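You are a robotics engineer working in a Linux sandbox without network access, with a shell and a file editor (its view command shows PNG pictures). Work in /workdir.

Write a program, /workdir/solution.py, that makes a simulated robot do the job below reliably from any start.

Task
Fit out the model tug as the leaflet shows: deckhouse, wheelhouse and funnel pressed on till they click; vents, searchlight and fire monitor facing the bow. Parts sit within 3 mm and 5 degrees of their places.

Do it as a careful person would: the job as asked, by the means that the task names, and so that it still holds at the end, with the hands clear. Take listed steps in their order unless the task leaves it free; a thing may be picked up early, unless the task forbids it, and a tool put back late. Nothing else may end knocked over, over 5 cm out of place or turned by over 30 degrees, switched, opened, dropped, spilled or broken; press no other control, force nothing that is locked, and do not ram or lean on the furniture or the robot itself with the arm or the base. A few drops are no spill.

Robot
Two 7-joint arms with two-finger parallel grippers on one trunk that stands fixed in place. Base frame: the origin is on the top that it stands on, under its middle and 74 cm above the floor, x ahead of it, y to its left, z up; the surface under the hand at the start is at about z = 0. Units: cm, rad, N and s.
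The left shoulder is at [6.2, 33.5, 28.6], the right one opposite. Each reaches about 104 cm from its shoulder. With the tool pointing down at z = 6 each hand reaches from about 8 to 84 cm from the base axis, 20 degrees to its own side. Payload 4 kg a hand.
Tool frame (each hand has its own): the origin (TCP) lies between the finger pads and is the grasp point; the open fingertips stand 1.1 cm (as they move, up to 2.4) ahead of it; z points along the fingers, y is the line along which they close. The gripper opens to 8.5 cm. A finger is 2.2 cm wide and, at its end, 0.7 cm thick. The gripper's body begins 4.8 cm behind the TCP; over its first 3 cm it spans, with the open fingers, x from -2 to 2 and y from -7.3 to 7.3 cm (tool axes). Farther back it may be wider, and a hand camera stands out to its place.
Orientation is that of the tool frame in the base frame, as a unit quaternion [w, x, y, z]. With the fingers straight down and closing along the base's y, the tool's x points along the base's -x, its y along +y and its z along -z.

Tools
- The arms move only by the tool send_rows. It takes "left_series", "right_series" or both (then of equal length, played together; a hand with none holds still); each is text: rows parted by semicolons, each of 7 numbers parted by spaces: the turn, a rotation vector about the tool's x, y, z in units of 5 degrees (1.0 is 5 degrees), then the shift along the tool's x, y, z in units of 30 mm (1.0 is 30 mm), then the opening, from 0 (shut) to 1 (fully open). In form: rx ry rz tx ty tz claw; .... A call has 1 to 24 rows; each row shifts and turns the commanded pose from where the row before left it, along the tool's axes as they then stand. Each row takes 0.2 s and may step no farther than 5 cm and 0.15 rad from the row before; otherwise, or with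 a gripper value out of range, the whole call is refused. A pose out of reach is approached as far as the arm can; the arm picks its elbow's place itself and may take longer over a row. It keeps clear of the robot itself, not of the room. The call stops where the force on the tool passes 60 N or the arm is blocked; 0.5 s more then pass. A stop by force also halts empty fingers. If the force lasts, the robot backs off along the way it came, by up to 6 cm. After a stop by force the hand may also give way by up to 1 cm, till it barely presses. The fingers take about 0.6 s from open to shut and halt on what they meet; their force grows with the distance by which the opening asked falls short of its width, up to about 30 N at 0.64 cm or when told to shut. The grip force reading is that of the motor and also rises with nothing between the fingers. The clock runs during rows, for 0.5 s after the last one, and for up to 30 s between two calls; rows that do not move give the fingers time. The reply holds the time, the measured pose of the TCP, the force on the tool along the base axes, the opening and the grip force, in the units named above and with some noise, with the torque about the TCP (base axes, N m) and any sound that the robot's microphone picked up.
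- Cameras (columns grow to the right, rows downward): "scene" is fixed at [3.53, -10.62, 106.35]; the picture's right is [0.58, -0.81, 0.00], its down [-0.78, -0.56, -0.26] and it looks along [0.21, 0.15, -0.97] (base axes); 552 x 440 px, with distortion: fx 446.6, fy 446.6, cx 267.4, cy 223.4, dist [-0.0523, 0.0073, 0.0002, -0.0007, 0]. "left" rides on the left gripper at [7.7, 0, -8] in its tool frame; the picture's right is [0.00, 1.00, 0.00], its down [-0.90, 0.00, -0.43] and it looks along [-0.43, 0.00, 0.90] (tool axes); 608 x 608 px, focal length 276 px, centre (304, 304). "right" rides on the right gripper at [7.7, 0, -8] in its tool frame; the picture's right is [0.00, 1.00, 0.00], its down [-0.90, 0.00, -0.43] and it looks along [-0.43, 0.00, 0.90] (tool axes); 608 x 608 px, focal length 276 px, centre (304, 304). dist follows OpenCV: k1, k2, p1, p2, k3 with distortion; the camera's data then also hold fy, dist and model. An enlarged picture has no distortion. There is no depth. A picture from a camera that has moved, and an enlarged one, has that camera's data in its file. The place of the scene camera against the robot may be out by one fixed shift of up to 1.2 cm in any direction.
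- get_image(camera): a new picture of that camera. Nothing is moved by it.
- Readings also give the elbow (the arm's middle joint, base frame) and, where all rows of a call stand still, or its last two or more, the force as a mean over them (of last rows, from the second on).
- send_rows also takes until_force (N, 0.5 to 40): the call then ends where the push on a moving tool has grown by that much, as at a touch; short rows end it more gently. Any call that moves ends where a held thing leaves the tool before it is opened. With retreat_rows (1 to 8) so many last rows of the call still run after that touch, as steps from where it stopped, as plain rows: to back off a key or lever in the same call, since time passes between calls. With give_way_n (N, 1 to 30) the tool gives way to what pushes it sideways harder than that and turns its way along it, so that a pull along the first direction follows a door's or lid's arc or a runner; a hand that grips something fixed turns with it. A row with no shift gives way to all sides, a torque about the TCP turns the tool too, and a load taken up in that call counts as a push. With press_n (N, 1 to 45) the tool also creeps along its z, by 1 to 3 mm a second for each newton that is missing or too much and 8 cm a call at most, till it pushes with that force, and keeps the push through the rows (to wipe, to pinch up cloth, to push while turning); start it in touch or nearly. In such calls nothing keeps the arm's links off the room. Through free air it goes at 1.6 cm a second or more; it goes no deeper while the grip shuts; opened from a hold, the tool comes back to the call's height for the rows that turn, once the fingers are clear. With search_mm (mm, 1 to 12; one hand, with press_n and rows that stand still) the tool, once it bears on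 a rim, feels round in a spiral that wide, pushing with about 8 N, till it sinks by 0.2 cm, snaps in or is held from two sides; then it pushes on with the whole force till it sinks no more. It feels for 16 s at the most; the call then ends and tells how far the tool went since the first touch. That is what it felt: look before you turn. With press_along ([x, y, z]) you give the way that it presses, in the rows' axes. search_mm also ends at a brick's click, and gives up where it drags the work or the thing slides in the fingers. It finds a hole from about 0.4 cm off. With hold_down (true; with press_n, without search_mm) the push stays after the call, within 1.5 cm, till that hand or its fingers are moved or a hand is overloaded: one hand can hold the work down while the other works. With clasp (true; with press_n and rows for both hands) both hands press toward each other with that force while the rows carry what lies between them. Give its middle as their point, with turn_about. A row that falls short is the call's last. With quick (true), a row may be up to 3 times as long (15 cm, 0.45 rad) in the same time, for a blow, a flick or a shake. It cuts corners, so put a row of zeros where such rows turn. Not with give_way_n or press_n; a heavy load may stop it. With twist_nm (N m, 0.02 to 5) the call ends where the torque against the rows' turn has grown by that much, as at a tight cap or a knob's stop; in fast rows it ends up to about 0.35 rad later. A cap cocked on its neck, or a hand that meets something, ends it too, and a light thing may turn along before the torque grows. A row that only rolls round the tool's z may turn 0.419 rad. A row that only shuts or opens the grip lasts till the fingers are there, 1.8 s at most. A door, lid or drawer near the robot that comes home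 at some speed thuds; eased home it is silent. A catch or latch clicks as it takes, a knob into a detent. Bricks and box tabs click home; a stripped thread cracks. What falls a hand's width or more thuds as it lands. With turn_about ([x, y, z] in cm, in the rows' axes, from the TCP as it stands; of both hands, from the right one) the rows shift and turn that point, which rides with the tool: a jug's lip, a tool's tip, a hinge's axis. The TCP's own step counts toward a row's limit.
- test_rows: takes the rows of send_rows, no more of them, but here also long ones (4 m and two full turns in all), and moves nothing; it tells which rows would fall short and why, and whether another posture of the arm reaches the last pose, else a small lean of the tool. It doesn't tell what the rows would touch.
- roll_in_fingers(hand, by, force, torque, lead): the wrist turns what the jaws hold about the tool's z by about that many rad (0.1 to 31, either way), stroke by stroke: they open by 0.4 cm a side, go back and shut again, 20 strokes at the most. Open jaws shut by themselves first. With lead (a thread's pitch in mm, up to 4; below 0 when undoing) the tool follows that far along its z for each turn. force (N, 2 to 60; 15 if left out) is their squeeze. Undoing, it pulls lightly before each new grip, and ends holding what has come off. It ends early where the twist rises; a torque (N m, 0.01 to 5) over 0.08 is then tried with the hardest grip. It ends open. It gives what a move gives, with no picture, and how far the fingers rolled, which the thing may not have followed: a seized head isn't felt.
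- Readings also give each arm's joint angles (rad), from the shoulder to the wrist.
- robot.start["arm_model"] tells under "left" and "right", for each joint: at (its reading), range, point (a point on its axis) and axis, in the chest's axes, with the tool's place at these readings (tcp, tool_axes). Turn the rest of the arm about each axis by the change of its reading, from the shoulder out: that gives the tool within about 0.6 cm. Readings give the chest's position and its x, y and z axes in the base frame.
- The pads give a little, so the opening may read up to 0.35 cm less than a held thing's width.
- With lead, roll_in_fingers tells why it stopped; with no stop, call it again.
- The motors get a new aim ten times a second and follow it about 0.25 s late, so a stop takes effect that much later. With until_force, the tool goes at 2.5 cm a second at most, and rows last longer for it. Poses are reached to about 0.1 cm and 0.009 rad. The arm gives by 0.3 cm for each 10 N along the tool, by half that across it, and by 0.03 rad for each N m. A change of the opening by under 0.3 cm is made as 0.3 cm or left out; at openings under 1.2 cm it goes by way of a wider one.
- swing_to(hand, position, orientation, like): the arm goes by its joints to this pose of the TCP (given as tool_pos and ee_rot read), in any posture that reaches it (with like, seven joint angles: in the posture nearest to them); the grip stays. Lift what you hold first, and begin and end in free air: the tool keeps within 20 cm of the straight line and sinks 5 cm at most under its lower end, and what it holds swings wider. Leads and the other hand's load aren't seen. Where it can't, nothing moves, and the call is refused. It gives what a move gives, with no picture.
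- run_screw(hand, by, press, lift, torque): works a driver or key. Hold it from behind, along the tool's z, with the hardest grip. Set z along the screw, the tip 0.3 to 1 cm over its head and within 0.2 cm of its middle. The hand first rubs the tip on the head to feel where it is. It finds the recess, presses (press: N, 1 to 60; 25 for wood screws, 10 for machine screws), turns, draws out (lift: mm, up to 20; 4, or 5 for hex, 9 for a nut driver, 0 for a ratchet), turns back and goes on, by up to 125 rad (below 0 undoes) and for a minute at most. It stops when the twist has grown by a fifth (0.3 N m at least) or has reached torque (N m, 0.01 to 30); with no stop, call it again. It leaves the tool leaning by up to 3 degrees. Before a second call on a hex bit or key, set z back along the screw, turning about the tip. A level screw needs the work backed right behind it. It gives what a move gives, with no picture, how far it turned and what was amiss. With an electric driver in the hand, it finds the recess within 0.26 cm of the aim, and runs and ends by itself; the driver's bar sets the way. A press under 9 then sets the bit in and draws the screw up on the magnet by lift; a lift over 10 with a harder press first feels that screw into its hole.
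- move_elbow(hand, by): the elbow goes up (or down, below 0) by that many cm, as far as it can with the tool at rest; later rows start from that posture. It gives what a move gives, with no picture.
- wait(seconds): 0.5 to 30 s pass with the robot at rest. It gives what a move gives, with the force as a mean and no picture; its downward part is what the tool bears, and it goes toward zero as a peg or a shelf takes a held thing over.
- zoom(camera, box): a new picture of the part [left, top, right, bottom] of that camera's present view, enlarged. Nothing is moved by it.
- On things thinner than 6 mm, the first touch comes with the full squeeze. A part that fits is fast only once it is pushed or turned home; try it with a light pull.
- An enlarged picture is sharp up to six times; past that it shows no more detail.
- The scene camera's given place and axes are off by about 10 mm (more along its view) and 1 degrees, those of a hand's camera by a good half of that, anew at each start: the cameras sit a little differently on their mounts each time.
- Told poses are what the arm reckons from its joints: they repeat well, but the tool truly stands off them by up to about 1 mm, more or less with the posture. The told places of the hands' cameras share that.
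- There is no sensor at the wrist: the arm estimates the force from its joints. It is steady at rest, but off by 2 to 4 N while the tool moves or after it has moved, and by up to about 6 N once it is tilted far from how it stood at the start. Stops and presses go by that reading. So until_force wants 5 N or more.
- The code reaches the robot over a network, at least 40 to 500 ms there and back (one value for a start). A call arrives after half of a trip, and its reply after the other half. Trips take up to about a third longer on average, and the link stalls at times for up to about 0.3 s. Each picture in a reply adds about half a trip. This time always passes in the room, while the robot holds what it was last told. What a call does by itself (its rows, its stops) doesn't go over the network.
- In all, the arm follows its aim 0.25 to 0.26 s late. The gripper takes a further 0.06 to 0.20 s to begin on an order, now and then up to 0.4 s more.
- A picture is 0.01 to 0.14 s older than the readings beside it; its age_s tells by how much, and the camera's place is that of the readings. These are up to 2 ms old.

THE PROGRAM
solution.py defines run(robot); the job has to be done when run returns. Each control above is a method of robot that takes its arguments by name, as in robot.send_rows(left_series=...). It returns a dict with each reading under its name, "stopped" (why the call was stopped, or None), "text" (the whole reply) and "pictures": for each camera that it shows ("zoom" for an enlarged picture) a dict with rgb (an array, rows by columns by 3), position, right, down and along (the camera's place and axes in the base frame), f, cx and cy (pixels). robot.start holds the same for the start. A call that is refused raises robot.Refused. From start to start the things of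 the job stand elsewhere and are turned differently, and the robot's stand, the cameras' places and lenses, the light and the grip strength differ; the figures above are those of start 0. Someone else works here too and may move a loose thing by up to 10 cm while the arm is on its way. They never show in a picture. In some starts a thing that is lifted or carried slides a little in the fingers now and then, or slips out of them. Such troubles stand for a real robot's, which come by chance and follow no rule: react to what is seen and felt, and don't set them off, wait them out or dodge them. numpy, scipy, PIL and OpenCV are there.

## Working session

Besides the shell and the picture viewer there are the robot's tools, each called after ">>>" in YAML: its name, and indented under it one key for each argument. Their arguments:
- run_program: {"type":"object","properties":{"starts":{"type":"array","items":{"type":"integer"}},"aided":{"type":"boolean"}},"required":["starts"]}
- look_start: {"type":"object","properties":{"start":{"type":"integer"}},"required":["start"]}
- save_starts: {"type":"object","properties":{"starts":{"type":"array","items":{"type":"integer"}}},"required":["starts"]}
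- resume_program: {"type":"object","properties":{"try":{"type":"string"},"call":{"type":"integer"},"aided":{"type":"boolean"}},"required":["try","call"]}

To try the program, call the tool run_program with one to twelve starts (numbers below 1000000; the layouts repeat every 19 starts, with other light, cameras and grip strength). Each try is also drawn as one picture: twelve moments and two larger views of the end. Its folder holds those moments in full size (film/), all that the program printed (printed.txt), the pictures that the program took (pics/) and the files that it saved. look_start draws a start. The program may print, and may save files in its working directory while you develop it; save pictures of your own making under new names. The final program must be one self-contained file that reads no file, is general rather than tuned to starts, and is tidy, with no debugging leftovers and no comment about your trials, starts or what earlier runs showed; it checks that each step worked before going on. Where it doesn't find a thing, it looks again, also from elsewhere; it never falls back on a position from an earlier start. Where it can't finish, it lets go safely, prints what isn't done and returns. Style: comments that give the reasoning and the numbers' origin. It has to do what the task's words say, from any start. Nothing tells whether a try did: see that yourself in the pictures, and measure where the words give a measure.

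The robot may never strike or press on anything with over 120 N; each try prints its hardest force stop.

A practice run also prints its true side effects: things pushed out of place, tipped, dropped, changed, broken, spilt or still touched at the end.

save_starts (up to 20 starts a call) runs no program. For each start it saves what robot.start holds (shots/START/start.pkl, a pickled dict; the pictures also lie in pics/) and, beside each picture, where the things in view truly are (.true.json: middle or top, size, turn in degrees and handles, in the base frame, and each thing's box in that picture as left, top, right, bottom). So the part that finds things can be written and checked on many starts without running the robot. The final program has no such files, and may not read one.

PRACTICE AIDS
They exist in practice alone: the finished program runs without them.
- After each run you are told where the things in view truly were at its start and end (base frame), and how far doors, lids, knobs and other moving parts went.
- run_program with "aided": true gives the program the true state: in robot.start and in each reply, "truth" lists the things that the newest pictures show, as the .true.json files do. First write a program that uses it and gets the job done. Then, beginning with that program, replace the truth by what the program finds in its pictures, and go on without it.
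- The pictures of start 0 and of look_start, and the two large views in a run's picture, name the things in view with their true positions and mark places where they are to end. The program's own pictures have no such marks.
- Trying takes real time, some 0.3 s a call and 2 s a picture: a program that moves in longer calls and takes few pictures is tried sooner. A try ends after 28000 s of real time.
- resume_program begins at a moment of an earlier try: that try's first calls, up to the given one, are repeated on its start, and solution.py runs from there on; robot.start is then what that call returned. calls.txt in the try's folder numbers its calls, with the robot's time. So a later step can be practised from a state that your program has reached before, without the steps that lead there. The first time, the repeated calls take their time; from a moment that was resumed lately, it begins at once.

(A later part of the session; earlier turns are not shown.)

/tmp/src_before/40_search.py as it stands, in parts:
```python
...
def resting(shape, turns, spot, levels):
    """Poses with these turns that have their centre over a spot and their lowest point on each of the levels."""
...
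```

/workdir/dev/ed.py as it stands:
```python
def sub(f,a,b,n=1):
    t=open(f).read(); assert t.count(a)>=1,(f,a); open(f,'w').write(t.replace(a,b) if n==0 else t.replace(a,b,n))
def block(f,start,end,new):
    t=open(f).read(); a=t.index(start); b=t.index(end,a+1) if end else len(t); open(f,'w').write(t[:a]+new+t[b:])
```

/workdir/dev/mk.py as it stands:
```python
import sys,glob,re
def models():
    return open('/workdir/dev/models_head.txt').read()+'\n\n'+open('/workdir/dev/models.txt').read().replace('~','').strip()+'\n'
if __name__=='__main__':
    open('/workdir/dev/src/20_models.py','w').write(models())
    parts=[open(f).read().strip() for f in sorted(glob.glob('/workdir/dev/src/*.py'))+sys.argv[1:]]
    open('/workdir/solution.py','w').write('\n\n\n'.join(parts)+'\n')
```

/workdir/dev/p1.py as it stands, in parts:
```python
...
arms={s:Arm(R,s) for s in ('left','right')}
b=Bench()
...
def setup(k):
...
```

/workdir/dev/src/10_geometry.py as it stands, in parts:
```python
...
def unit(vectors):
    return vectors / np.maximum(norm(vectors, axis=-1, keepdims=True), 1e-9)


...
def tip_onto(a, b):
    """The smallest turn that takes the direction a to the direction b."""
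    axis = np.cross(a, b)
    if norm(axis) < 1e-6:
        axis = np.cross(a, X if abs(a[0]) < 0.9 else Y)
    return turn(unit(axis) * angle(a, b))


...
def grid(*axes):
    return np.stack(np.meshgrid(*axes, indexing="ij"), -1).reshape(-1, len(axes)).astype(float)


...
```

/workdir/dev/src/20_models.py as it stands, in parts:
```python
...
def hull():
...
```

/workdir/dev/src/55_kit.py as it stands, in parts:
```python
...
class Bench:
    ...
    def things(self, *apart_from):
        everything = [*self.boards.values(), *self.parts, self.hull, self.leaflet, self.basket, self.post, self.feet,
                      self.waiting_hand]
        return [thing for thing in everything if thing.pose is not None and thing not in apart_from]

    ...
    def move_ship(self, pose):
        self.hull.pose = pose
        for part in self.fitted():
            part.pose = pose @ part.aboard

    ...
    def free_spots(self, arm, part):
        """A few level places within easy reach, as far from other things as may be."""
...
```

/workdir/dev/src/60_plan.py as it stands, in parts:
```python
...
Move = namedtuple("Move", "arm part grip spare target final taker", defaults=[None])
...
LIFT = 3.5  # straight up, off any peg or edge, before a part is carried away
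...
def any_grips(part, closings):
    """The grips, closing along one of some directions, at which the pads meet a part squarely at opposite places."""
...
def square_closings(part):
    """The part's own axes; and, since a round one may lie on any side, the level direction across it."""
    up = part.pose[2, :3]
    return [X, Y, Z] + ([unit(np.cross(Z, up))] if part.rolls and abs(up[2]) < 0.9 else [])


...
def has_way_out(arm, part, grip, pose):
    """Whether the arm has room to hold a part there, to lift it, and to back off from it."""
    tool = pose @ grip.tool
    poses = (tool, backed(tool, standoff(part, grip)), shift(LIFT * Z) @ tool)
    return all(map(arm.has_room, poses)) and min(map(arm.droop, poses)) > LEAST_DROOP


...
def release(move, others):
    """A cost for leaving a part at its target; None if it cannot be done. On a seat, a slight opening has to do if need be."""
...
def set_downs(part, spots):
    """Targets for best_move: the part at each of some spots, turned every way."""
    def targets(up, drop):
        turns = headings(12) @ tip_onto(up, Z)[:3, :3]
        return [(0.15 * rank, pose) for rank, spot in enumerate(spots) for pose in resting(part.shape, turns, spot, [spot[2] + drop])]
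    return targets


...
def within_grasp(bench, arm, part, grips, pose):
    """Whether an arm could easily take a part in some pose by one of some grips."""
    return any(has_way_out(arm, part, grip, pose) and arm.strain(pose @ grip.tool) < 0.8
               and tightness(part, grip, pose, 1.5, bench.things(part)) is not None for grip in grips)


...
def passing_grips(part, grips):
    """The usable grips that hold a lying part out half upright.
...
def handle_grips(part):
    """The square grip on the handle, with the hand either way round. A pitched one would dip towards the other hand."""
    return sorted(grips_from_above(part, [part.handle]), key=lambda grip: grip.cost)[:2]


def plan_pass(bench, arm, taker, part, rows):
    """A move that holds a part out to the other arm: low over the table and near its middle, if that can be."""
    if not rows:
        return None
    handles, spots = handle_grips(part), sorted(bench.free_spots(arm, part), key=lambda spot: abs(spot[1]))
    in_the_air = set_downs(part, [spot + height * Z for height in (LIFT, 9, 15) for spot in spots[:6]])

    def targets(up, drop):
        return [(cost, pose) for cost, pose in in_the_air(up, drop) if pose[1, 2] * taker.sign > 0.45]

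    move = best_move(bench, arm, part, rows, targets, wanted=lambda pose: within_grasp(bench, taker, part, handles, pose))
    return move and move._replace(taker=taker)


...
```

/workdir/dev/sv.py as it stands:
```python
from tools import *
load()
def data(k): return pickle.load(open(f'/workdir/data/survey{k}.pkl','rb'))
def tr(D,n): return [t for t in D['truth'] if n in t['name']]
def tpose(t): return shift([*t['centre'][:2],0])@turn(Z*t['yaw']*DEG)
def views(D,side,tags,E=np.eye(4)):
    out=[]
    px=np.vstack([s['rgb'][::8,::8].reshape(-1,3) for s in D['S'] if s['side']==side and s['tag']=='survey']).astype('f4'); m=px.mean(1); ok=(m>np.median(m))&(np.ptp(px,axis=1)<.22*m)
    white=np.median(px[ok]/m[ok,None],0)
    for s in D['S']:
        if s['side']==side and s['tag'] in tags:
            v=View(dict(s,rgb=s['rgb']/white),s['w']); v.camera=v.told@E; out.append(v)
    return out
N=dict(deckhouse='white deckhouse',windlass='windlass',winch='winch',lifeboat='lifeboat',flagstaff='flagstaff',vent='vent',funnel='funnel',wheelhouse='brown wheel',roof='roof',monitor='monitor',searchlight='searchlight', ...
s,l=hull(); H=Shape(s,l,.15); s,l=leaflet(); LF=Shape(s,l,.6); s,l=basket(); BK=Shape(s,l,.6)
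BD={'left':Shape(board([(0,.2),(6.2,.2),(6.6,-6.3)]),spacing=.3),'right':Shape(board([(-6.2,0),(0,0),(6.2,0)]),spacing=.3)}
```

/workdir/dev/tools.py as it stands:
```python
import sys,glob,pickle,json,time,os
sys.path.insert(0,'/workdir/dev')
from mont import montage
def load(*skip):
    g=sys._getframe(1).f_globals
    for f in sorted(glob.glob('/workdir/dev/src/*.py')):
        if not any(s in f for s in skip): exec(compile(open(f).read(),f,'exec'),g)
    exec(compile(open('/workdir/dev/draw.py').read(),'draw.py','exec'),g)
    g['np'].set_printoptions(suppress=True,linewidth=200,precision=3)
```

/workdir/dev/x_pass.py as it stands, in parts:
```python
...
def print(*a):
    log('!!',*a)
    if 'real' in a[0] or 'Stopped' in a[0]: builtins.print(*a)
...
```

```bash
cd /workdir/dev && export OMP_NUM_THREADS=1 && cat > p9.py <<'E'
from p1 import *
import sv
np.set_printoptions(suppress=True,precision=2,linewidth=200)
k=int(sys.argv[1]); setup(k); p=b.parts[10]
for q in b.parts[:10]: q.aboard=q.seats[0]
b.move_ship(b.hull.pose)
for side in ('right','left'):
  arm=arms[side]; taker=arms['left' if side=='right' else 'right']
  spots=sorted(b.free_spots(arm,p),key=lambda s:abs(s[1])); print(side,np.array(spots)[:,:2].tolist())
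  for sg in (1,-1):
    up=unit(np.array([-.2,sg,0])); p.pose=resting(p.shape,tip_onto(up,Z)[None,:3,:3],spots[3],[spots[3][2]])[0]
    rows=passing_grips(p,list(any_grips(p,square_closings(p)))); _,grip,u,drop=rows[0]
    H=handle_grips(p); C_=Counter()
    for c,pose in set_downs(p,[s+h*Z for h in (LIFT,9,15) for s in spots[:6]])(u,drop):
        if pose[1,2]*taker.sign<=.45: continue
        C_['all']+=1
        if not has_way_out(arm,p,grip,pose): C_['giver out']+=1; continue
        if release(Move(arm,p,grip,1.5,pose,False),b.things(p)) is None: C_['release']+=1; continue
        if not any(has_way_out(taker,p,g,pose) for g in H): C_['taker out']+=1; continue
        if not within_grasp(b,taker,p,H,pose): C_['strain']+=1; continue
        C_['ok']+=1
    print('  ',sg,len(rows),dict(C_))
E
python3 p9.py 9; python3 p9.py 8;  python3 p9.py 3
```

```text
right [[27.0, -19.0], [31.0, -24.0], [38.0, -24.0], [44.0, -24.0], [50.0, -25.0], [56.0, -25.0], [31.0, -30.0], [50.0, -31.0], [50.0, -37.0], [39.0, -45.0]]
   1 9 {'all': 54, 'giver out': 44, 'release': 4, 'taker out': 4, 'ok': 2}
   -1 9 {'all': 54, 'giver out': 53, 'taker out': 1}
left [[36.0, 8.0], [42.0, 8.0], [22.0, 13.0], [34.0, 14.0], [28.0, 14.0], [40.0, 14.0], [34.0, 24.0], [40.0, 24.0], [34.0, 30.0], [40.0, 30.0]]
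   1 9 {'all': 54, 'giver out': 35, 'taker out': 16, 'ok': 3}
   -1 9 {'all': 54, 'taker out': 27, 'giver out': 23, 'release': 1, 'ok': 3}
right [[34.0, -12.0], [28.0, -12.0], [40.0, -12.0], [22.0, -12.0], [44.0, -17.0], [26.0, -18.0], [44.0, -24.0], [31.0, -29.0], [49.0, -30.0], [31.0, -39.0]]
   1 9 {'all': 54, 'giver out': 24, 'release': 9, 'taker out': 17, 'ok': 4}
   -1 9 {'all': 54, 'giver out': 36, 'release': 3, 'taker out': 11, 'ok': 4}
left [[34.0, 18.0], [40.0, 18.0], [28.0, 19.0], [32.0, 24.0], [38.0, 24.0], [44.0, 27.0], [32.0, 30.0], [38.0, 30.0], [44.0, 33.0], [34.0, 36.0]]
   1 9 {'all': 54, 'giver out': 23, 'taker out': 12, 'ok': 13, 'release': 6}
   -1 9 {'all': 54, 'taker out': 23, 'giver out': 13, 'release': 5, 'ok': 13}
right [[41.0, -19.0], [49.0, -21.0], [38.0, -25.0], [44.0, -25.0], [32.0, -27.0], [34.0, -33.0], [40.0, -33.0], [46.0, -33.0], [34.0, -39.0], [40.0, -39.0]]
   1 9 {'all': 54, 'giver out': 40, 'taker out': 7, 'ok': 7}
   -1 9 {'all': 54, 'giver out': 47, 'taker out': 3, 'ok': 4}
left [[33.0, 16.0], [28.0, 21.0], [34.0, 22.0], [40.0, 22.0], [32.0, 28.0], [39.0, 28.0], [31.0, 34.0], [38.0, 34.0], [43.0, 38.0], [34.0, 40.0]]
   1 9 {'all': 54, 'giver out': 24, 'taker out': 16, 'ok': 14}
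   -1 9 {'all': 54, 'taker out': 29, 'giver out': 8, 'release': 1, 'ok': 16}
```

```bash
cd /workdir/dev && export OMP_NUM_THREADS=1 && cat > /tmp/e.py <<'E'
from ed import *
f='src/60_plan.py'
sub(f,'''    in_the_air = set_downs(part, [spot + height * Z for height in (LIFT, 9, 15) for spot in spots[:6]])
''','''    between_arms = grid((38, 46), (16 * arm.sign, 10 * arm.sign), (16, 20))
    in_the_air = set_downs(part, [*(spot + height * Z for height in (LIFT, 9, 15) for spot in spots[:6]), *between_arms])
''')
sub(f,'low over the table and near its middle, if that can be.','low over a free spot near the table\'s middle, if that can be.')
E
PYTHONPATH=$PYTHONPATH:. python3 /tmp/e.py && python3 mk.py && (timeout 500 python3 p6.py 1 10 10 10 10 > /tmp/a.txt & timeout 500 python3 p6.py 3 10 10 10 10 10 10 10 10 10 10 10 10 10 10 10 10 10 10 10 10 10 10 10 10 > /tmp/b.txt; wait); sed 's/w 1.10.*at/at/; s/spare.*w 0.72//' /tmp/a.txt /tmp/b.txt
```

```text
8 fire monitor [-0.2 -1.  -0. ] (8,8) (0,50) PASS at [ 43. -18.  11.] [0.2 0.6 0.8] (40,0)  2s
9 fire monitor [-0.2 -1.  -0. ] (0,50) PASS at [ 38. -17.  21.] [-0.2  0.6  0.8] (40,0)  0s
15 fire monitor [-0.2  1.   0. ] (8,8) (0,50) PASS at [ 29. -21.  17.] [-0.4  0.5  0.8] (40,0)  2s
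13 fire monitor [-0.2  1.  -0. ] (0,50) PASS at [ 39. -15.  17.] [-0.2  0.6  0.8] (40,0)  1s
15 fire monitor [-0.2  1.  -0. ] (8,8) (0,50) PASS at [ 29. -21.  17.] [-0.4  0.5  0.8] (40,0)  2s
1 fire monitor [-0.2  1.  -0. ] (0,50) PASS at [ 44. -12.  16.] [-0.2  0.6  0.8] (40,0)  1s
15 fire monitor [-0.2  1.  -0. ] (0,0) (0,50) PASS at [ 29. -21.  17.] [-0.4  0.5  0.8] (40,0)  2s
13 fire monitor [-0.2  1.  -0. ] (0,50) PASS at [ 39. -15.  18.] [-0.2  0.6  0.8] (40,0)  1s
9 fire monitor [-0.2  1.  -0. ] (0,50) PASS at [ 32. -24.  17.] [-0.4  0.5  0.8] (40,0)  0s
13 fire monitor [-0.2 -1.   0. ] (0,50) PASS at [ 37. -15.  17.] [0.2 0.6 0.8] (40,0)  1s
4 fire monitor [-0.2  1.  -0. ] (0,50) PASS at [ 35. -27.  17.] [-0.4  0.5  0.8] (40,0)  1s
8 fire monitor [-0.2  1.  -0. ] (16,16) (0,50) PASS at [ 44. -18.  11.] [0.2 0.6 0.8] (40,0)  2s
12 fire monitor [-0.2  1.  -0. ] (24,24) (0,50) PASS at [ 41. -17.  16.] [-0.2  0.6  0.8] (40,0)  1s
11 fire monitor [-0.2  1.  -0. ] (0,0) (0,50) PASS at [ 43. -11.  16.] [-0.2  0.6  0.8] (40,0)  2s
0 fire monitor [-0.2  1.  -0. ] (0,50) PASS at [ 41. -14.  16.] [-0.2  0.6  0.8] (40,0)  1s
12 fire monitor [-0.2  1.   0. ] (8,8) (0,50) PASS at [ 41. -17.  16.] [-0.2  0.6  0.8] (40,0)  1s
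3 fire monitor [-0.2  1.  -0. ] (8,8) (0,50) PASS at [ 50. -22.  10.] [-0.2  0.6  0.8] (40,0)  1s
0 fire monitor [-0.2 -1.  -0. ] (0,50) PASS at [ 39. -14.  16.] [0.2 0.6 0.8] (40,0)  1s
3 fire monitor [-0.2  1.  -0. ] (0,0) (0,50) PASS at [ 50. -22.  10.] [-0.2  0.6  0.8] (40,0)  2s
17 fire monitor [-0.2  1.  -0. ] (16,16) (0,50) PASS at [ 41. -17.  16.] [-0.2  0.6  0.8] (40,0)  2s
3 fire monitor [-0.2 -1.  -0. ] (0,50) PASS at [ 49. -22.  10.] [-0.2  0.6  0.8] (40,0)  0s
3 fire monitor [-0.2 -1.  -0. ] (0,50) PASS at [ 49. -22.  10.] [-0.2  0.6  0.8] (40,0)  0s
6 fire monitor [-0.2  1.  -0. ] (0,50) PASS at [ 39. -23.  17.] [-0.4  0.5  0.8] (40,0)  1s
16 fire monitor [-0.2  1.  -0. ] (0,50) PASS at [ 45. -10.  16.] [-0.2  0.6  0.8] (40,0)  1s
18 fire monitor [-0.2  1.  -0. ] (0,50) PASS at [ 40. -21.  17.] [-0.4  0.5  0.8] (40,0)  1s
2 fire monitor [-0.2 -1.  -0. ] (0,50) PASS at [44. -8. 16.] [-0.2  0.6  0.8] (40,0)  1s
13 fire monitor [-0.2 -1.  -0. ] (0,50) PASS at [ 37. -15.  17.] [0.2 0.6 0.8] (40,0)  0s
4 fire monitor [-0.2  1.  -0. ] (8,8) (0,50) PASS at [ 35. -27.  17.] [-0.4  0.5  0.8] (40,0)  2s
```

```bash
cd /workdir/dev && export OMP_NUM_THREADS=1 && python3 mk.py x_debug.py && tail -3 ../solution.py | cut -c1-100 && df -h /workdir | tail -1 && rm -rf /tmp/src_bak3 && cp -r src /tmp/src_bak3
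```

```text
        if TRUTH: verdict(P)
    except Exception: log(traceback.format_exc()); print(traceback.format_exc()[-500:])
    pickle.dump(REC,open('rec.pkl','wb')); print(f"{time.time()-T0:.0f}s real, cpu {time.process_tim
/dev/vda        252G  4.5G   77G   6% /
```

>>> run_program:
  starts: [312,303,304,309,302,297]
  aided: true

```text
start 312: the program ran to its end; ended at 2392 s after 1524 calls; force stops 0; side effects: none; picture: runs/029_start312/film.png
truly, at the start (base frame, cm): tug hull on its plinth middle [29.0, 2.1, 3.8], turned -179.0 degrees; wheelhouse roof middle [46.4, -27.6, 1.7], turned 52.0 degrees; brass searchlight middle [39.0, -32.3, 2.1], turned 12.0 degrees; red fire monitor middle [21.6, -20.2, 0.4], turned -87.0 degrees; yellow mast middle [34.3, -21.2, 5.9], turned -75.0 degrees; cowl vent middle [37.0, 36.1, 2.5], turned -23.0 degrees; cowl vent middle [42.4, 20.3, 0.6], turned 15.0 degrees; green anchor windlass middle [34.5, -33.2, 1.9], turned 27.0 degrees; blue towing winch middle [22.9, 26.1, 2.0], turned 94.0 degrees; flagstaff middle [28.6, 26.1, 3.6], turned -90.0 degrees; white deckhouse middle [46.0, 30.4, 2.5], turned 17.0 degrees; brown wheelhouse middle [42.4, -17.1, 2.4], turned 51.0 degrees; yellow funnel middle [25.0, 33.0, 3.2], turned -130.0 degrees; orange t-shirt middle [58.0, 57.3, 3.9], its own corners (two of the hem, then the upper outer ends) [[60.4, 51.2, 0.5], [55.7, 56.3, 0.5], [59.0, 68.1, 0.5], [61.8, 59.7, 0.5]], the middle of its top edge [60.2, 58.9, 8.0], 17% lying open; deckhouse board middle [34.8, 32.0, 0.8], turned -90.0 degrees; tug leaflet middle [59.9, -0.4, 13.3], turned -86.0 degrees
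truly, at the end (base frame, cm): tug hull on its plinth middle [29.0, 2.1, 3.8], turned -179.0 degrees; wheelhouse roof middle [24.6, 2.0, 11.9], turned -180.0 degrees; brass searchlight middle [24.2, 3.2, 13.2], turned -179.0 degrees; red fire monitor middle [23.8, 0.8, 13.3], turned -179.0 degrees; yellow mast middle [27.6, 2.1, 13.6], turned 1.0 degrees; cowl vent middle [33.4, 3.5, 10.2], turned -180.0 degrees; cowl vent middle [33.4, 0.7, 10.2], turned -178.0 degrees; green anchor windlass middle [18.9, 1.9, 7.2], turned -179.0 degrees; blue towing winch middle [36.9, 2.2, 7.6], turned 1.0 degrees; orange lifeboat middle [40.2, 2.3, 7.3], turned 1.0 degrees; flagstaff middle [43.5, 2.3, 8.9], turned -180.0 degrees; white deckhouse middle [28.5, 2.1, 7.8], turned -179.0 degrees; brown wheelhouse middle [24.6, 2.0, 10.1], turned -179.0 degrees; yellow funnel middle [30.5, 2.1, 10.9], turned -66.0 degrees; deckhouse board middle [34.8, 32.0, 0.8], turned -90.0 degrees; wheelhouse board middle [34.8, -25.0, 0.8], turned -90.0 degrees
The deckhouse has slid in the fingers.
Setback: the flagstaff slipped out of the fingers.
Setback: the port vent slipped out of the fingers.
The funnel has slid in the fingers.
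Setback: the funnel slipped out of the fingers.
Setback: the wheelhouse does not lie as it did.
The roof has slid in the fingers.
The fire monitor has slid in the fingers.
The mast needs setting right.
The tug is fitted out.
off: []
3261s real, cpu 291, 362 MB, elbow -46, wrist 0

start 303: the program ran to its end; ended at 2428 s after 1186 calls; force stops 0; side effects: none; picture: runs/029_start303/film.png
truly, at the start (base frame, cm): tug hull on its plinth middle [21.9, 3.2, 3.8], turned 25.0 degrees; wheelhouse roof middle [40.2, -30.1, 1.8], turned 50.0 degrees; brass searchlight middle [35.6, -15.6, 2.1], turned 45.0 degrees; red fire monitor middle [34.2, -25.5, 2.2], turned 75.0 degrees; yellow mast middle [22.1, -41.9, 0.5], turned 26.0 degrees; cowl vent middle [30.1, 28.3, 2.5], turned -143.0 degrees; cowl vent middle [27.1, 20.4, 0.6], turned 38.0 degrees; green anchor windlass middle [30.1, -24.4, 1.9], turned -22.0 degrees; blue towing winch middle [17.6, 38.3, 2.0], turned -138.0 degrees; orange lifeboat middle [17.2, 26.5, 0.9], turned -177.0 degrees; flagstaff middle [23.6, 26.1, 3.6], turned -90.0 degrees; white deckhouse middle [41.9, 32.9, 2.4], turned 38.0 degrees; brown wheelhouse middle [18.0, -15.8, 2.2], turned -77.0 degrees; yellow funnel middle [42.7, 17.9, 1.3], turned -157.0 degrees; tug leaflet middle [55.3, -3.0, 13.3], turned -89.0 degrees; deckhouse board middle [29.8, 32.0, 0.8], turned -90.0 degrees
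truly, at the end (base frame, cm): tug hull on its plinth middle [21.9, 3.2, 3.8], turned 25.0 degrees; wheelhouse roof middle [40.2, -30.1, 1.8], turned 50.0 degrees; brass searchlight middle [35.7, -15.6, 2.1], turned 45.0 degrees; red fire monitor middle [34.3, -25.5, 2.2], turned 75.0 degrees; yellow mast middle [22.1, -41.9, 0.5], turned 26.0 degrees; cowl vent middle [30.2, 28.3, 2.5], turned -144.0 degrees; cowl vent middle [27.1, 20.4, 0.6], turned 38.0 degrees; green anchor windlass middle [31.1, 7.6, 7.2], turned 25.0 degrees; blue towing winch middle [14.9, -0.1, 7.6], turned 25.0 degrees; orange lifeboat middle [11.8, -1.6, 7.3], turned 25.0 degrees; flagstaff middle [5.9, -3.1, 0.4], turned -72.0 degrees; white deckhouse middle [22.4, 3.4, 7.8], turned 25.0 degrees; brown wheelhouse middle [18.0, -15.8, 2.2], turned -78.0 degrees; yellow funnel middle [42.7, 17.9, 1.3], turned -157.0 degrees; deckhouse board middle [29.8, 32.1, 0.8], turned -90.0 degrees; wheelhouse board middle [29.9, -25.0, 0.8], turned -90.0 degrees
The deckhouse has slid in the fingers.
Setback: the lifeboat does not lie as it did.
Setback: the lifeboat does not lie as it did.
The flagstaff has slid in the fingers.
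The flagstaff needs setting right.
Setback: the fingers did not get hold of the flagstaff.
Setback: there is no way to take the flagstaff.
Setback: there is no way to take the flagstaff.
Setback: there is no way to take the flagstaff.
Setback: there is no way to take the flagstaff.
Setback: there is no way to take the flagstaff.
Setback: there is no way to take the flagstaff.
Setback: there is no way to take the flagstaff.
Setback: there is no way to take the flagstaff.
Setback: the left arm finds no way with the flagstaff.
Setback: there is no way to take the flagstaff.
Setback: there is no way to take the flagstaff.
Setback: there is no way to take the flagstaff.
Setback: there is no way to take the flagstaff.
Setback: there is no way to take the flagstaff.
Stopped: too many tries.
Not done: the flagstaff is not in its place; the port vent is not in its place; the starboard vent is not in its place; the funnel is not in its place; the wheelhouse is not in its place; the roof is not in its place; the fire monitor is not in its place; the searchlight is not in its place; the mast is not in its place.
off: ['flagstaff [-2.6  1.1 -8.5] y-97 t96', 'port vent [16.4 12.  -9.6] y13 t89', 'starboard vent [16.4 14.8 -9.6] y13 t89', 'funnel [26.7  4.5 -9.6] y-0 t90', 'wheelhouse [-15.9 -15.6  -7.9] y-103 t20', 'roof [ -1.8 -37.9 -10.1] y25 t0', 'fire monitor [ -6.1 -32.5 -11.1] y50 t0', 'searchlight [ -0.1 -21.7 -11.1] y20 t0', 'mast [-20.2 -41.  -13.1] y1 t93']
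3643s real, cpu 1036, 296 MB, elbow -39, wrist 0

start 304: the program ran to its end; ended at 188 s after 165 calls; force stops 0; side effects: none; picture: runs/029_start304/film.png
truly, at the start (base frame, cm): tug hull on its plinth middle [22.8, 0.5, 3.8], turned 6.0 degrees; wheelhouse roof middle [36.4, -39.3, 1.8], turned 180.0 degrees; brass searchlight middle [18.3, -19.1, 1.2], turned 98.0 degrees; red fire monitor middle [37.8, -20.0, 2.2], turned 83.0 degrees; yellow mast middle [31.9, -19.3, 5.0], turned 76.0 degrees; cowl vent middle [28.5, 36.7, 2.5], turned -46.0 degrees; cowl vent middle [18.9, 31.2, 2.5], turned -27.0 degrees; green anchor windlass middle [15.8, -24.0, 0.9], turned 14.0 degrees; blue towing winch middle [33.2, 12.4, 1.2], turned -101.0 degrees; orange lifeboat middle [39.6, 15.7, 1.5], turned 13.0 degrees; flagstaff middle [23.6, 21.1, 3.6], turned -90.0 degrees; white deckhouse middle [37.7, 27.9, 2.5], turned 77.0 degrees; brown wheelhouse middle [26.3, -36.3, 2.4], turned -136.0 degrees; yellow funnel middle [22.1, 25.6, 3.2], turned -102.0 degrees; tug leaflet middle [57.4, -6.0, 13.3], turned -92.0 degrees; wheelhouse board middle [29.8, -30.0, 0.8], turned -90.0 degrees
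truly, at the end (base frame, cm): tug hull on its plinth middle [22.8, 0.5, 3.8], turned 6.0 degrees; wheelhouse roof middle [36.4, -39.3, 1.8], turned 180.0 degrees; brass searchlight middle [18.3, -19.1, 1.2], turned 98.0 degrees; red fire monitor middle [37.8, -20.0, 2.2], turned 83.0 degrees; yellow mast middle [31.9, -19.3, 5.0], turned 76.0 degrees; cowl vent middle [28.5, 36.7, 2.5], turned -46.0 degrees; cowl vent middle [18.9, 31.2, 2.5], turned -27.0 degrees; green anchor windlass middle [15.8, -24.0, 0.9], turned 14.0 degrees; blue towing winch middle [33.2, 12.4, 1.2], turned -101.0 degrees; orange lifeboat middle [39.6, 15.7, 1.5], turned 13.0 degrees; flagstaff middle [23.6, 21.1, 3.6], turned -90.0 degrees; white deckhouse middle [37.7, 27.9, 2.5], turned 77.0 degrees; brown wheelhouse middle [26.3, -36.3, 2.4], turned -136.0 degrees; yellow funnel middle [22.1, 25.6, 3.2], turned -102.0 degrees; blue t-shirt middle [30.9, 55.1, 3.9], its own corners (two of the hem, then the upper outer ends) [[22.8, 55.6, 0.6], [30.4, 57.4, 0.5], [32.5, 45.3, 0.5], [24.8, 62.4, 0.7]], the middle of its top edge [40.1, 49.9, 0.6], 17% lying open; wheelhouse board middle [29.8, -30.0, 0.8], turned -90.0 degrees
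Setback: it found no way there; nothing moved.
Setback: the right arm finds no way.
Setback: the right arm finds no way.
Stopped: too many tries.
Not done: the deckhouse is not in its place; the windlass is not in its place; the winch is not in its place; the lifeboat is not in its place; the flagstaff is not in its place; the port vent is not in its place; the starboard vent is not in its place; the funnel is not in its place; the wheelhouse is not in its place; the roof is not in its place; the fire monitor is not in its place; the searchlight is not in its place; the mast is not in its place.
off: ['deckhouse [17.3 25.7 -5.3] y71 t0', 'windlass [-19.6 -23.6  -6.3] y8 t117', 'winch [19.5 10.7 -6.4] y73 t104', 'lifeboat [29.6 13.4 -5.7] y7 t23', 'flagstaff [17.5 20.4 -5.3] y-96 t0', 'port vent [ 3.8 29.5 -7.7] y-33 t0', 'starboard vent [ 3.8 32.3 -7.7] y-33 t0', 'funnel [ 3.5 25.  -7.7] y0 t0', 'wheelhouse [ -4.7 -37.   -7.7] y-142 t0', 'roof [  5.1 -41.  -10.1] y174 t0', 'fire monitor [  7.6 -23.2 -11.1] y77 t0', 'searchlight [-11.2 -17.8 -12. ] y92 t0', 'mast [  5.7 -20.6  -8.6] y70 t0']
262s real, cpu 20, 271 MB, elbow -43, wrist 0

start 309: the program ran to its end; ended at 1558 s after 1242 calls; force stops 0; side effects: none; picture: runs/029_start309/film.png
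truly, at the start (base frame, cm): tug hull on its plinth middle [29.9, 1.2, 3.8], turned -9.0 degrees; wheelhouse roof middle [46.2, -40.0, 1.6], turned 94.0 degrees; brass searchlight middle [45.0, -29.8, 2.1], turned 58.0 degrees; red fire monitor middle [30.7, -33.9, 2.2], turned -20.0 degrees; yellow mast middle [38.4, -46.9, 0.5], turned -41.0 degrees; cowl vent middle [21.6, 17.7, 0.6], turned -175.0 degrees; cowl vent middle [40.7, 36.5, 2.5], turned -44.0 degrees; green anchor windlass middle [27.4, -26.1, 1.9], turned 13.0 degrees; blue towing winch middle [30.1, 34.7, 2.3], turned 73.0 degrees; orange lifeboat middle [36.1, 25.0, 2.0], turned 12.0 degrees; flagstaff middle [28.6, 21.1, 3.6], turned -90.0 degrees; white deckhouse middle [41.8, 17.2, 2.5], turned -91.0 degrees; brown wheelhouse middle [43.3, -24.5, 2.4], turned -19.0 degrees; yellow funnel middle [48.8, 35.9, 1.3], turned -80.0 degrees; tug leaflet middle [59.7, 7.6, 13.3], turned -95.0 degrees; deckhouse board middle [34.8, 27.0, 0.8], turned -90.0 degrees
truly, at the end (base frame, cm): tug hull on its plinth middle [29.9, 1.2, 3.8], turned -9.0 degrees; wheelhouse roof middle [34.3, 0.5, 11.9], turned -9.0 degrees; brass searchlight middle [34.5, -0.7, 13.2], turned -9.0 degrees; red fire monitor middle [35.3, 1.5, 13.3], turned -9.0 degrees; yellow mast middle [31.3, 1.0, 13.6], turned 171.0 degrees; cowl vent middle [25.4, 0.5, 10.2], turned -10.0 degrees; cowl vent middle [25.8, 3.2, 10.2], turned -9.0 degrees; green anchor windlass middle [40.0, -0.5, 7.2], turned -9.0 degrees; blue towing winch middle [22.2, 2.5, 7.6], turned 171.0 degrees; orange lifeboat middle [18.9, 3.0, 7.3], turned -10.0 degrees; flagstaff middle [15.6, 3.5, 8.9], turned -9.0 degrees; white deckhouse middle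 [30.4, 1.1, 7.8], turned -9.0 degrees; brown wheelhouse middle [34.2, 0.5, 10.1], turned -9.0 degrees; yellow funnel middle [28.4, 1.4, 10.9], turned 22.0 degrees; blue t-shirt middle [35.9, 55.1, 3.9], its own corners (two of the hem, then the upper outer ends) [[27.8, 55.6, 0.6], [35.4, 57.4, 0.5], [37.5, 45.3, 0.5], [29.8, 62.4, 0.7]], the middle of its top edge [45.1, 49.9, 0.6], 17% lying open; wheelhouse board middle [34.5, -29.8, 0.8], turned -91.0 degrees
The mast needs setting right.
The tug is fitted out.
off: []
2373s real, cpu 259, 311 MB, elbow -43, wrist 0

start 302: the program ran to its end; ended at 1566 s after 1354 calls; force stops 0; side effects: none; picture: runs/029_start302/film.png
truly, at the start (base frame, cm): tug hull on its plinth middle [21.9, -0.9, 3.8], turned -9.0 degrees; wheelhouse roof middle [38.0, -29.8, 1.8], turned 171.0 degrees; brass searchlight middle [21.7, -26.8, 2.1], turned -158.0 degrees; red fire monitor middle [20.3, -31.1, 2.2], turned -54.0 degrees; yellow mast middle [28.8, -26.4, 5.9], turned 127.0 degrees; cowl vent middle [37.4, 20.9, 2.5], turned 150.0 degrees; cowl vent middle [19.5, 24.5, 2.5], turned 97.0 degrees; green anchor windlass middle [34.3, -40.5, 1.7], turned -124.0 degrees; blue towing winch middle [26.9, 25.9, 2.3], turned -87.0 degrees; orange lifeboat middle [20.1, 29.9, 2.0], turned -7.0 degrees; flagstaff middle [22.8, 19.9, 3.6], turned -99.0 degrees; white deckhouse middle [40.0, 28.9, 2.5], turned 163.0 degrees; brown wheelhouse middle [36.3, -21.1, 2.4], turned 99.0 degrees; yellow funnel middle [28.9, 18.6, 3.2], turned 47.0 degrees; deckhouse board middle [29.8, 24.8, 0.8], turned -99.0 degrees; tug leaflet middle [57.7, -8.4, 13.3], turned -91.0 degrees
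truly, at the end (base frame, cm): tug hull on its plinth middle [21.9, -0.9, 3.8], turned -9.0 degrees; wheelhouse roof middle [26.3, -1.6, 11.9], turned -9.0 degrees; brass searchlight middle [26.4, -2.9, 13.2], turned -9.0 degrees; red fire monitor middle [27.3, -0.6, 13.3], turned -11.0 degrees; yellow mast middle [23.2, -1.2, 13.6], turned 171.0 degrees; cowl vent middle [17.8, 1.1, 10.2], turned -9.0 degrees; cowl vent middle [17.3, -1.6, 10.2], turned -9.0 degrees; green anchor windlass middle [31.9, -2.6, 7.2], turned 171.0 degrees; blue towing winch middle [14.2, 0.3, 7.6], turned -9.0 degrees; orange lifeboat middle [10.8, 0.8, 7.3], turned -9.0 degrees; flagstaff middle [7.6, 1.4, 8.9], turned -10.0 degrees; white deckhouse middle [22.3, -1.0, 7.8], turned -9.0 degrees; brown wheelhouse middle [26.2, -1.7, 10.1], turned -9.0 degrees; yellow funnel middle [20.4, -0.7, 10.9], turned 57.0 degrees; blue t-shirt middle [30.9, 55.1, 3.9], its own corners (two of the hem, then the upper outer ends) [[22.8, 55.6, 0.6], [30.4, 57.4, 0.5], [32.5, 45.3, 0.5], [24.8, 62.4, 0.7]], the middle of its top edge [40.1, 49.9, 0.6], 17% lying open; wheelhouse board middle [28.7, -30.4, 0.8], turned -82.0 degrees
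The lifeboat has slid in the fingers.
The fire monitor has slid in the fingers.
The fire monitor has slid in the fingers.
The fire monitor has slid in the fingers.
Setback: the fire monitor does not lie as it did.
The fire monitor has slid in the fingers.
The mast needs setting right.
The mast needs setting right.
The mast needs setting right.
The tug is fitted out.
off: []
2494s real, cpu 296, 383 MB, elbow -43, wrist 0

start 297: the program ran to its end; ended at 1442 s after 1231 calls; force stops 0; side effects: none; picture: runs/029_start297/film.png
truly, at the start (base frame, cm): tug hull on its plinth middle [25.0, -3.6, 3.8], turned -14.0 degrees; wheelhouse roof middle [19.1, -28.9, 1.8], turned -149.0 degrees; brass searchlight middle [27.3, -32.3, 2.1], turned -2.0 degrees; red fire monitor middle [25.8, -37.2, 2.2], turned -5.0 degrees; yellow mast middle [33.4, -28.3, 5.9], turned 155.0 degrees; cowl vent middle [33.9, 22.0, 2.5], turned -138.0 degrees; cowl vent middle [19.4, 22.9, 2.5], turned -123.0 degrees; green anchor windlass middle [39.0, -39.6, 1.9], turned -31.0 degrees; blue towing winch middle [27.6, 19.4, 2.3], turned -44.0 degrees; orange lifeboat middle [16.9, 11.6, 0.9], turned -107.0 degrees; flagstaff middle [23.1, 21.4, 3.6], turned -94.0 degrees; white deckhouse middle [40.2, 31.5, 2.5], turned 33.0 degrees; brown wheelhouse middle [38.2, -26.3, 2.4], turned 89.0 degrees; yellow funnel middle [26.8, 35.7, 3.2], turned 31.0 degrees; wheelhouse board middle [29.8, -30.0, 0.8], turned -90.0 degrees; tug leaflet middle [55.4, -5.3, 13.3], turned -97.0 degrees
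truly, at the end (base frame, cm): tug hull on its plinth middle [25.0, -3.6, 3.8], turned -14.0 degrees; wheelhouse roof middle [29.4, -4.7, 11.9], turned -14.0 degrees; brass searchlight middle [29.4, -5.9, 13.2], turned -14.0 degrees; red fire monitor middle [30.4, -3.7, 13.3], turned -13.0 degrees; yellow mast middle [26.3, -3.9, 13.6], turned 167.0 degrees; cowl vent middle [20.4, -3.9, 10.2], turned -13.0 degrees; cowl vent middle [21.1, -1.2, 10.2], turned -13.0 degrees; green anchor windlass middle [34.9, -5.9, 7.2], turned 167.0 degrees; blue towing winch middle [17.4, -1.7, 7.6], turned -14.0 degrees; orange lifeboat middle [14.1, -0.9, 7.3], turned 167.0 degrees; flagstaff middle [10.9, -0.1, 8.9], turned -14.0 degrees; white deckhouse middle [25.5, -3.7, 7.8], turned -14.0 degrees; brown wheelhouse middle [29.3, -4.6, 10.1], turned -14.0 degrees; yellow funnel middle [23.5, -3.2, 10.9], turned 50.0 degrees; blue t-shirt middle [30.9, 55.1, 3.9], its own corners (two of the hem, then the upper outer ends) [[22.8, 55.6, 0.6], [30.4, 57.4, 0.5], [32.5, 45.3, 0.5], [24.8, 62.4, 0.7]], the middle of its top edge [40.1, 49.9, 0.6], 17% lying open; wheelhouse board middle [29.8, -30.0, 0.8], turned -90.0 degrees
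Setback: the windlass slipped out of the fingers.
The windlass has slid in the fingers.
Setback: the windlass slipped out of the fingers.
The funnel has slid in the fingers.
The mast has slid in the fingers.
Setback: the mast slipped out of the fingers.
The tug is fitted out.
off: []
2276s real, cpu 261, 294 MB, elbow -53, wrist 0
```

```bash
cd /workdir/dev && rm -rf ../runs/029_*/pics; ./lg ../runs/029_start304 200 | grep -v FINAL | head -40; grep -a -n "WRIST\|SWING\|elbow" ../runs/029_start304/log.txt | head -20; head -60 ../runs/029_start304/calls.txt | awk '{printf "%s:%s ",$1,$4}'
```

```text
 SWING right [-0.726, -0.14, -0.846, 1.934, -0.108, 1.3, 3.054] [-0.25 -0.11 0 1.92 0 1.33 -1.32]
 SWING left [0.061, -0.119, -0.175, 1.857, -0.023, 1.4, 2.911] [-0.25 -0.11 0 1.92 0 1.33 -1.32]
 SWING right [1.496, 0.52, 0.066, 1.276, -0.03, 1.344, 1.012] [1.54 0.53 0 1.25 0 1.35 -1.19]
!! Setback: it found no way there; nothing moved.
!! Setback: the right arm finds no way.
!! Setback: the right arm finds no way.
!! Stopped: too many tries.
!! Not done: the deckhouse is not in its place; the windlass is not in its place; the winch is not in its place; the lifeboat is not in its place; the flagstaff is not in its place; the port vent is n
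!! off: ['deckhouse [17.3 25.7 -5.3] y71 t0', 'windlass [-19.6 -23.6 -6.3] y8 t117', 'winch [19.5 10.7 -6.4] y73 t104', 'lifeboat [29.6 13.4 -5.7] y7 t23', 'flagstaff [17.5 20.4 -5.3] y-96 t0', 'port 
1:  SWING right [-0.726, -0.14, -0.846, 1.934, -0.108, 1.3, 3.054] [-0.25 -0.11 -0.    1.92 -0.    1.33 -1.32]
2:  SWING left [0.061, -0.119, -0.175, 1.857, -0.023, 1.4, 2.911] [-0.25 -0.11  0.    1.92  0.    1.33 -1.32]
3:   elbow right [15.49, -23.91, 68.6] 
4:   elbow right [15.91, -14.69, 65.1] 
5:   elbow right [8.51, -10.11, 63.8] 
6:  SWING right [1.496, 0.52, 0.066, 1.276, -0.03, 1.344, 1.012] [ 1.54  0.53 -0.    1.25 -0.    1.35 -1.19]
8:   elbow right [1.6, -36.69, 70.29] 
9:   elbow right [2.87, -38.89, 70.1] 
10:   elbow right [2.68, -39.51, 70.0] 
11:   elbow right [2.7, -40.71, 69.78] 
12:   elbow right [2.71, -41.39, 69.69] 
13:   elbow right [0.1, -38.29, 69.89] 
15:   elbow right [-1.9, -40.2, 69.31] 
33:!! 262s real, cpu 20, 271 MB, elbow -43, wrist 0
1:send_rows 2:send_rows 3:swing_to 4:swing_to 5:test_rows 6:send_rows 7:send_rows 8:zoom 9:zoom 10:zoom 11:zoom 12:zoom 13:zoom 14:test_rows 15:send_rows 16:send_rows 17:send_rows 18:zoom 19:zoom 20:zoom 21:zoom 22:zoom 23:zoom 24:test_rows 25:send_rows 26:send_rows 27:send_rows 28:zoom 29:zoom 30:zoom 31:zoom 32:zoom 33:zoom 34:test_rows 35:send_rows 36:send_rows 37:zoom 38:zoom 39:zoom 40:zoom 41:zoom 42:zoom 43:test_rows 44:send_rows 45:send_rows 46:send_rows 47:move_elbow 48:send_rows 49:move_elbow 50:send_rows 51:move_elbow 52:zoom 53:test_rows 54:test_rows 55:send_rows 56:test_rows 57:send_rows 58:send_rows 59:send_rows 60:send_rows 
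```

```bash
cd /workdir/dev && ./lg ../runs/029_start303 210 | awk '/PLAN flagstaff/{f=1} f' | head -75
```

```text
PLAN flagstaff left 4s at 1110s #549 final=True w=1.08 y=[0 -1. 0] tip=[-0.12 0 0.88] lean 24->24 spare 1.5 take=[23.51 24.55 3.97] leave=[10.16 -2.28 9.27]
 take flagstaff v[89] 5:83/72/100 c=[23.52 26.25 3.64] t0 y-90 TRUE d=[0.1 -0.1 0] t0 y-90
 go grip #559 t=805 p=[23.48 24.72 4.] F=[-1. -2. 0.] w=1.12 
 grip v90 53 62 53 60 57 45 60 62 52 [-0.15 0.06 0.06] [0 0 0] w=1.12 t0 y-90 TRUE d=[0.2 -0.3 0.1] t3 y-98
!! The flagstaff has slid in the fingers.
 grip v91 47 52 52 42 41 56 44 49 53 [0.83 -0.04 -0.08] [0.1 -28.7 0.3] w=1.12 t28 y25 TRUE d=[-0.5 -0.2 0.4] t2 y17
 ship True 59 0 0 40 86 59 0 0 40 [-0.07 -0.05] -0.0
 grip v92 51 56 56 51 47 52 43 48 60 [0.03 -0.01 0.] [0 0 0] w=1.12 t0 y25 TRUE d=[-0.6 -0.3 0.] t28 y17
 ship True 67 0 0 84 89 67 0 0 84 [0.06 0.03] -0.0
 go thread #572 t=837 until_force=6 p=[9.19 -2.74 10.32] F=[0 -2. 0] w=1.12 row 9 touch
 go press_down #573 t=838 press_n=10 p=[9.18 -2.81 10.29] F=[0 0 9.] w=1.12 
 thread True [0.02 -0.07 0.37]
 ** MOVED #574 flagstaff [8.2, -3.3, 9.3] y17 t28 -> [5.3, -3.6, 0.4] y-72 t96
 go grip #574 t=840 p=[9.19 -2.81 10.3] F=[0 -2. -1.] w=1.68 heard: thud
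 ship True 52 0 0 0 66 12 51 0 0 [-0.08 0.03] -0.0
 found flagstaff v[93, 94] -3:21/27/100 low 6.23 c=[9.83 -3.21 8.97] t2 y148 TRUE d=[-4.5 -0.4 -8.6] t96 y-72
 inspect flagstaff v[93, 94] -4:13/26/92 c=[9.82 -3.18 8.86] t1 y151 TRUE d=[-4.5 -0.4 -8.5] t96 y-72
 SEATED flagstaff [1.15 -0.26 -0.09] [-0.1 1.4 125.9]
!! The flagstaff needs setting right.
 others hull63/73 boar84/91 boar69/100 port46/99 whee68/90 sear66/74
 found flagstaff v[95, 97] 1:39/66/94 low 6.12 c=[10.86 -5.39 7.25] t92 y107 TRUE d=[-5.6 1.8 -6.8] t96 y-72
 found flagstaff v[96, 98] 3:63/85/72 low 0.07 c=[5.33 -3.47 0.53] t96 y-72 TRUE d=[0 -0.1 -0.1] t96 y-72
 others hull58/75 whee62/89
 found flagstaff v[99, 101] 6:79/94/75 low 0.10 c=[5.34 -3.48 0.55] t96 y-72 TRUE d=[0 -0.1 -0.2] t96 y-72
PLAN aside flagstaff right 24s at 1291s #615 None
PLAN flagstaff right 25s at 1291s #615 None
PLAN aside flagstaff left 39s at 1354s #619 final=False w=1.45 y=[-0.05 0.11 -0.99] tip=[0.61 0.07 0.72] lean 24->24 spare 1.5 take=[4.03 -6.24 2.87] leave=[36.07 32.63 3.75]
PLAN flagstaff left 40s at 1354s #619 final=False w=1.45 y=[-0.05 0.11 -0.99] tip=[0.61 0.07 0.72] lean 24->24 spare 1.5 take=[4.03 -6.24 2.87] leave=[36.07 32.63 3.75]
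 take flagstaff v[103] 7:79/92/83 c=[5.33 -3.5 0.46] t96 y-72 TRUE d=[0 -0.1 -0.1] t96 y-72
 go grip #632 t=959 p=[4.1 -6.26 2.88] F=[-1. -2. 0] w=0.0 row 2 : the held thing left the tool
 ** MOVED #633 flagstaff [5.8, -3.1, 0.4] y-73 t91 -> [5.9, -3.1, 0.4] y-72 t96
 go grip #633 t=960 p=[4.1 -6.26 2.87] F=[-1. -2. 0] w=3.0 
!! Setback: the fingers did not get hold of the flagstaff.
 others hull57/75 whee62/88
 found flagstaff v[104, 106] 4:69/91/68 low 0.24 c=[6.22 -3.86 1.33] t94 y116 TRUE d=[-0.3 0.8 -0.9] t96 y-72
PLAN aside flagstaff right 17s at 1430s #653 None
PLAN flagstaff right 18s at 1430s #653 None
PLAN aside flagstaff left 20s at 1466s #655 None
PLAN flagstaff left 20s at 1466s #655 None
 others hull59/74 whee67/88
 found flagstaff v[108, 110] 4:75/90/67 low 0.05 c=[6.2 -3.8 1.17] t96 y124 TRUE d=[-0.3 0.7 -0.8] t96 y-72
PLAN aside flagstaff left 46s at 1552s #671 None
!! Setback: there is no way to take the flagstaff.
 others hull57/71 whee63/91
 found flagstaff v[112, 114] 4:74/91/67 low 0.07 c=[6.2 -3.8 1.18] t96 y123 TRUE d=[-0.3 0.7 -0.8] t96 y-72
PLAN aside flagstaff right 21s at 1606s #687 None
PLAN flagstaff right 22s at 1606s #687 None
PLAN aside flagstaff left 49s at 1676s #693 None
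PLAN flagstaff left 50s at 1676s #693 None
 others hull58/75 whee61/89
 found flagstaff v[116, 118] 4:75/92/64 low 0.11 c=[5.87 -2.96 0.55] t96 y-72 TRUE d=[0 -0.1 -0.2] t96 y-72
PLAN aside flagstaff left 53s at 1754s #708 None
!! Setback: there is no way to take the flagstaff.
 others hull59/82 whee66/89
 found flagstaff v[120, 122] 4:73/92/63 low 0.09 c=[6.19 -3.79 1.21] t96 y125 TRUE d=[-0.3 0.7 -0.8] t96 y-72
PLAN aside flagstaff right 19s at 1804s #724 None
PLAN flagstaff right 19s at 1804s #724 None
PLAN aside flagstaff left 37s at 1859s #730 None
PLAN flagstaff left 38s at 1859s #730 None
 others hull59/72 whee67/89
 found flagstaff v[124, 126] 4:78/90/65 low 0.24 c=[6.34 -3.84 1.34] t96 y123 TRUE d=[-0.4 0.7 -0.9] t96 y-72
PLAN aside flagstaff left 43s at 1928s #747 None
!! Setback: there is no way to take the flagstaff.
 others hull58/74 whee63/89
 found flagstaff v[128, 130] 4:73/90/67 low 0.05 c=[6.21 -3.8 1.17] t96 y124 TRUE d=[-0.3 0.7 -0.8] t96 y-72
PLAN aside flagstaff right 19s at 1974s #763 None
PLAN flagstaff right 19s at 1974s #763 None
PLAN aside flagstaff left 41s at 2032s #769 None
PLAN flagstaff left 42s at 2032s #769 None
 others hull55/70 whee64/90
 found flagstaff v[132, 134] 4:72/91/67 low 0.08 c=[6.21 -3.83 1.19] t96 y123 TRUE d=[-0.3 0.7 -0.8] t96 y-72
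PLAN aside flagstaff left 40s at 2095s #784 None
!! Setback: there is no way to take the flagstaff.
 others hull58/74 whee62/89
 found flagstaff v[136, 138] 4:72/90/68 low 0.17 c=[6.25 -3.85 1.26] t96 y122 TRUE d=[-0.3 0.7 -0.9] t96 y-72
```

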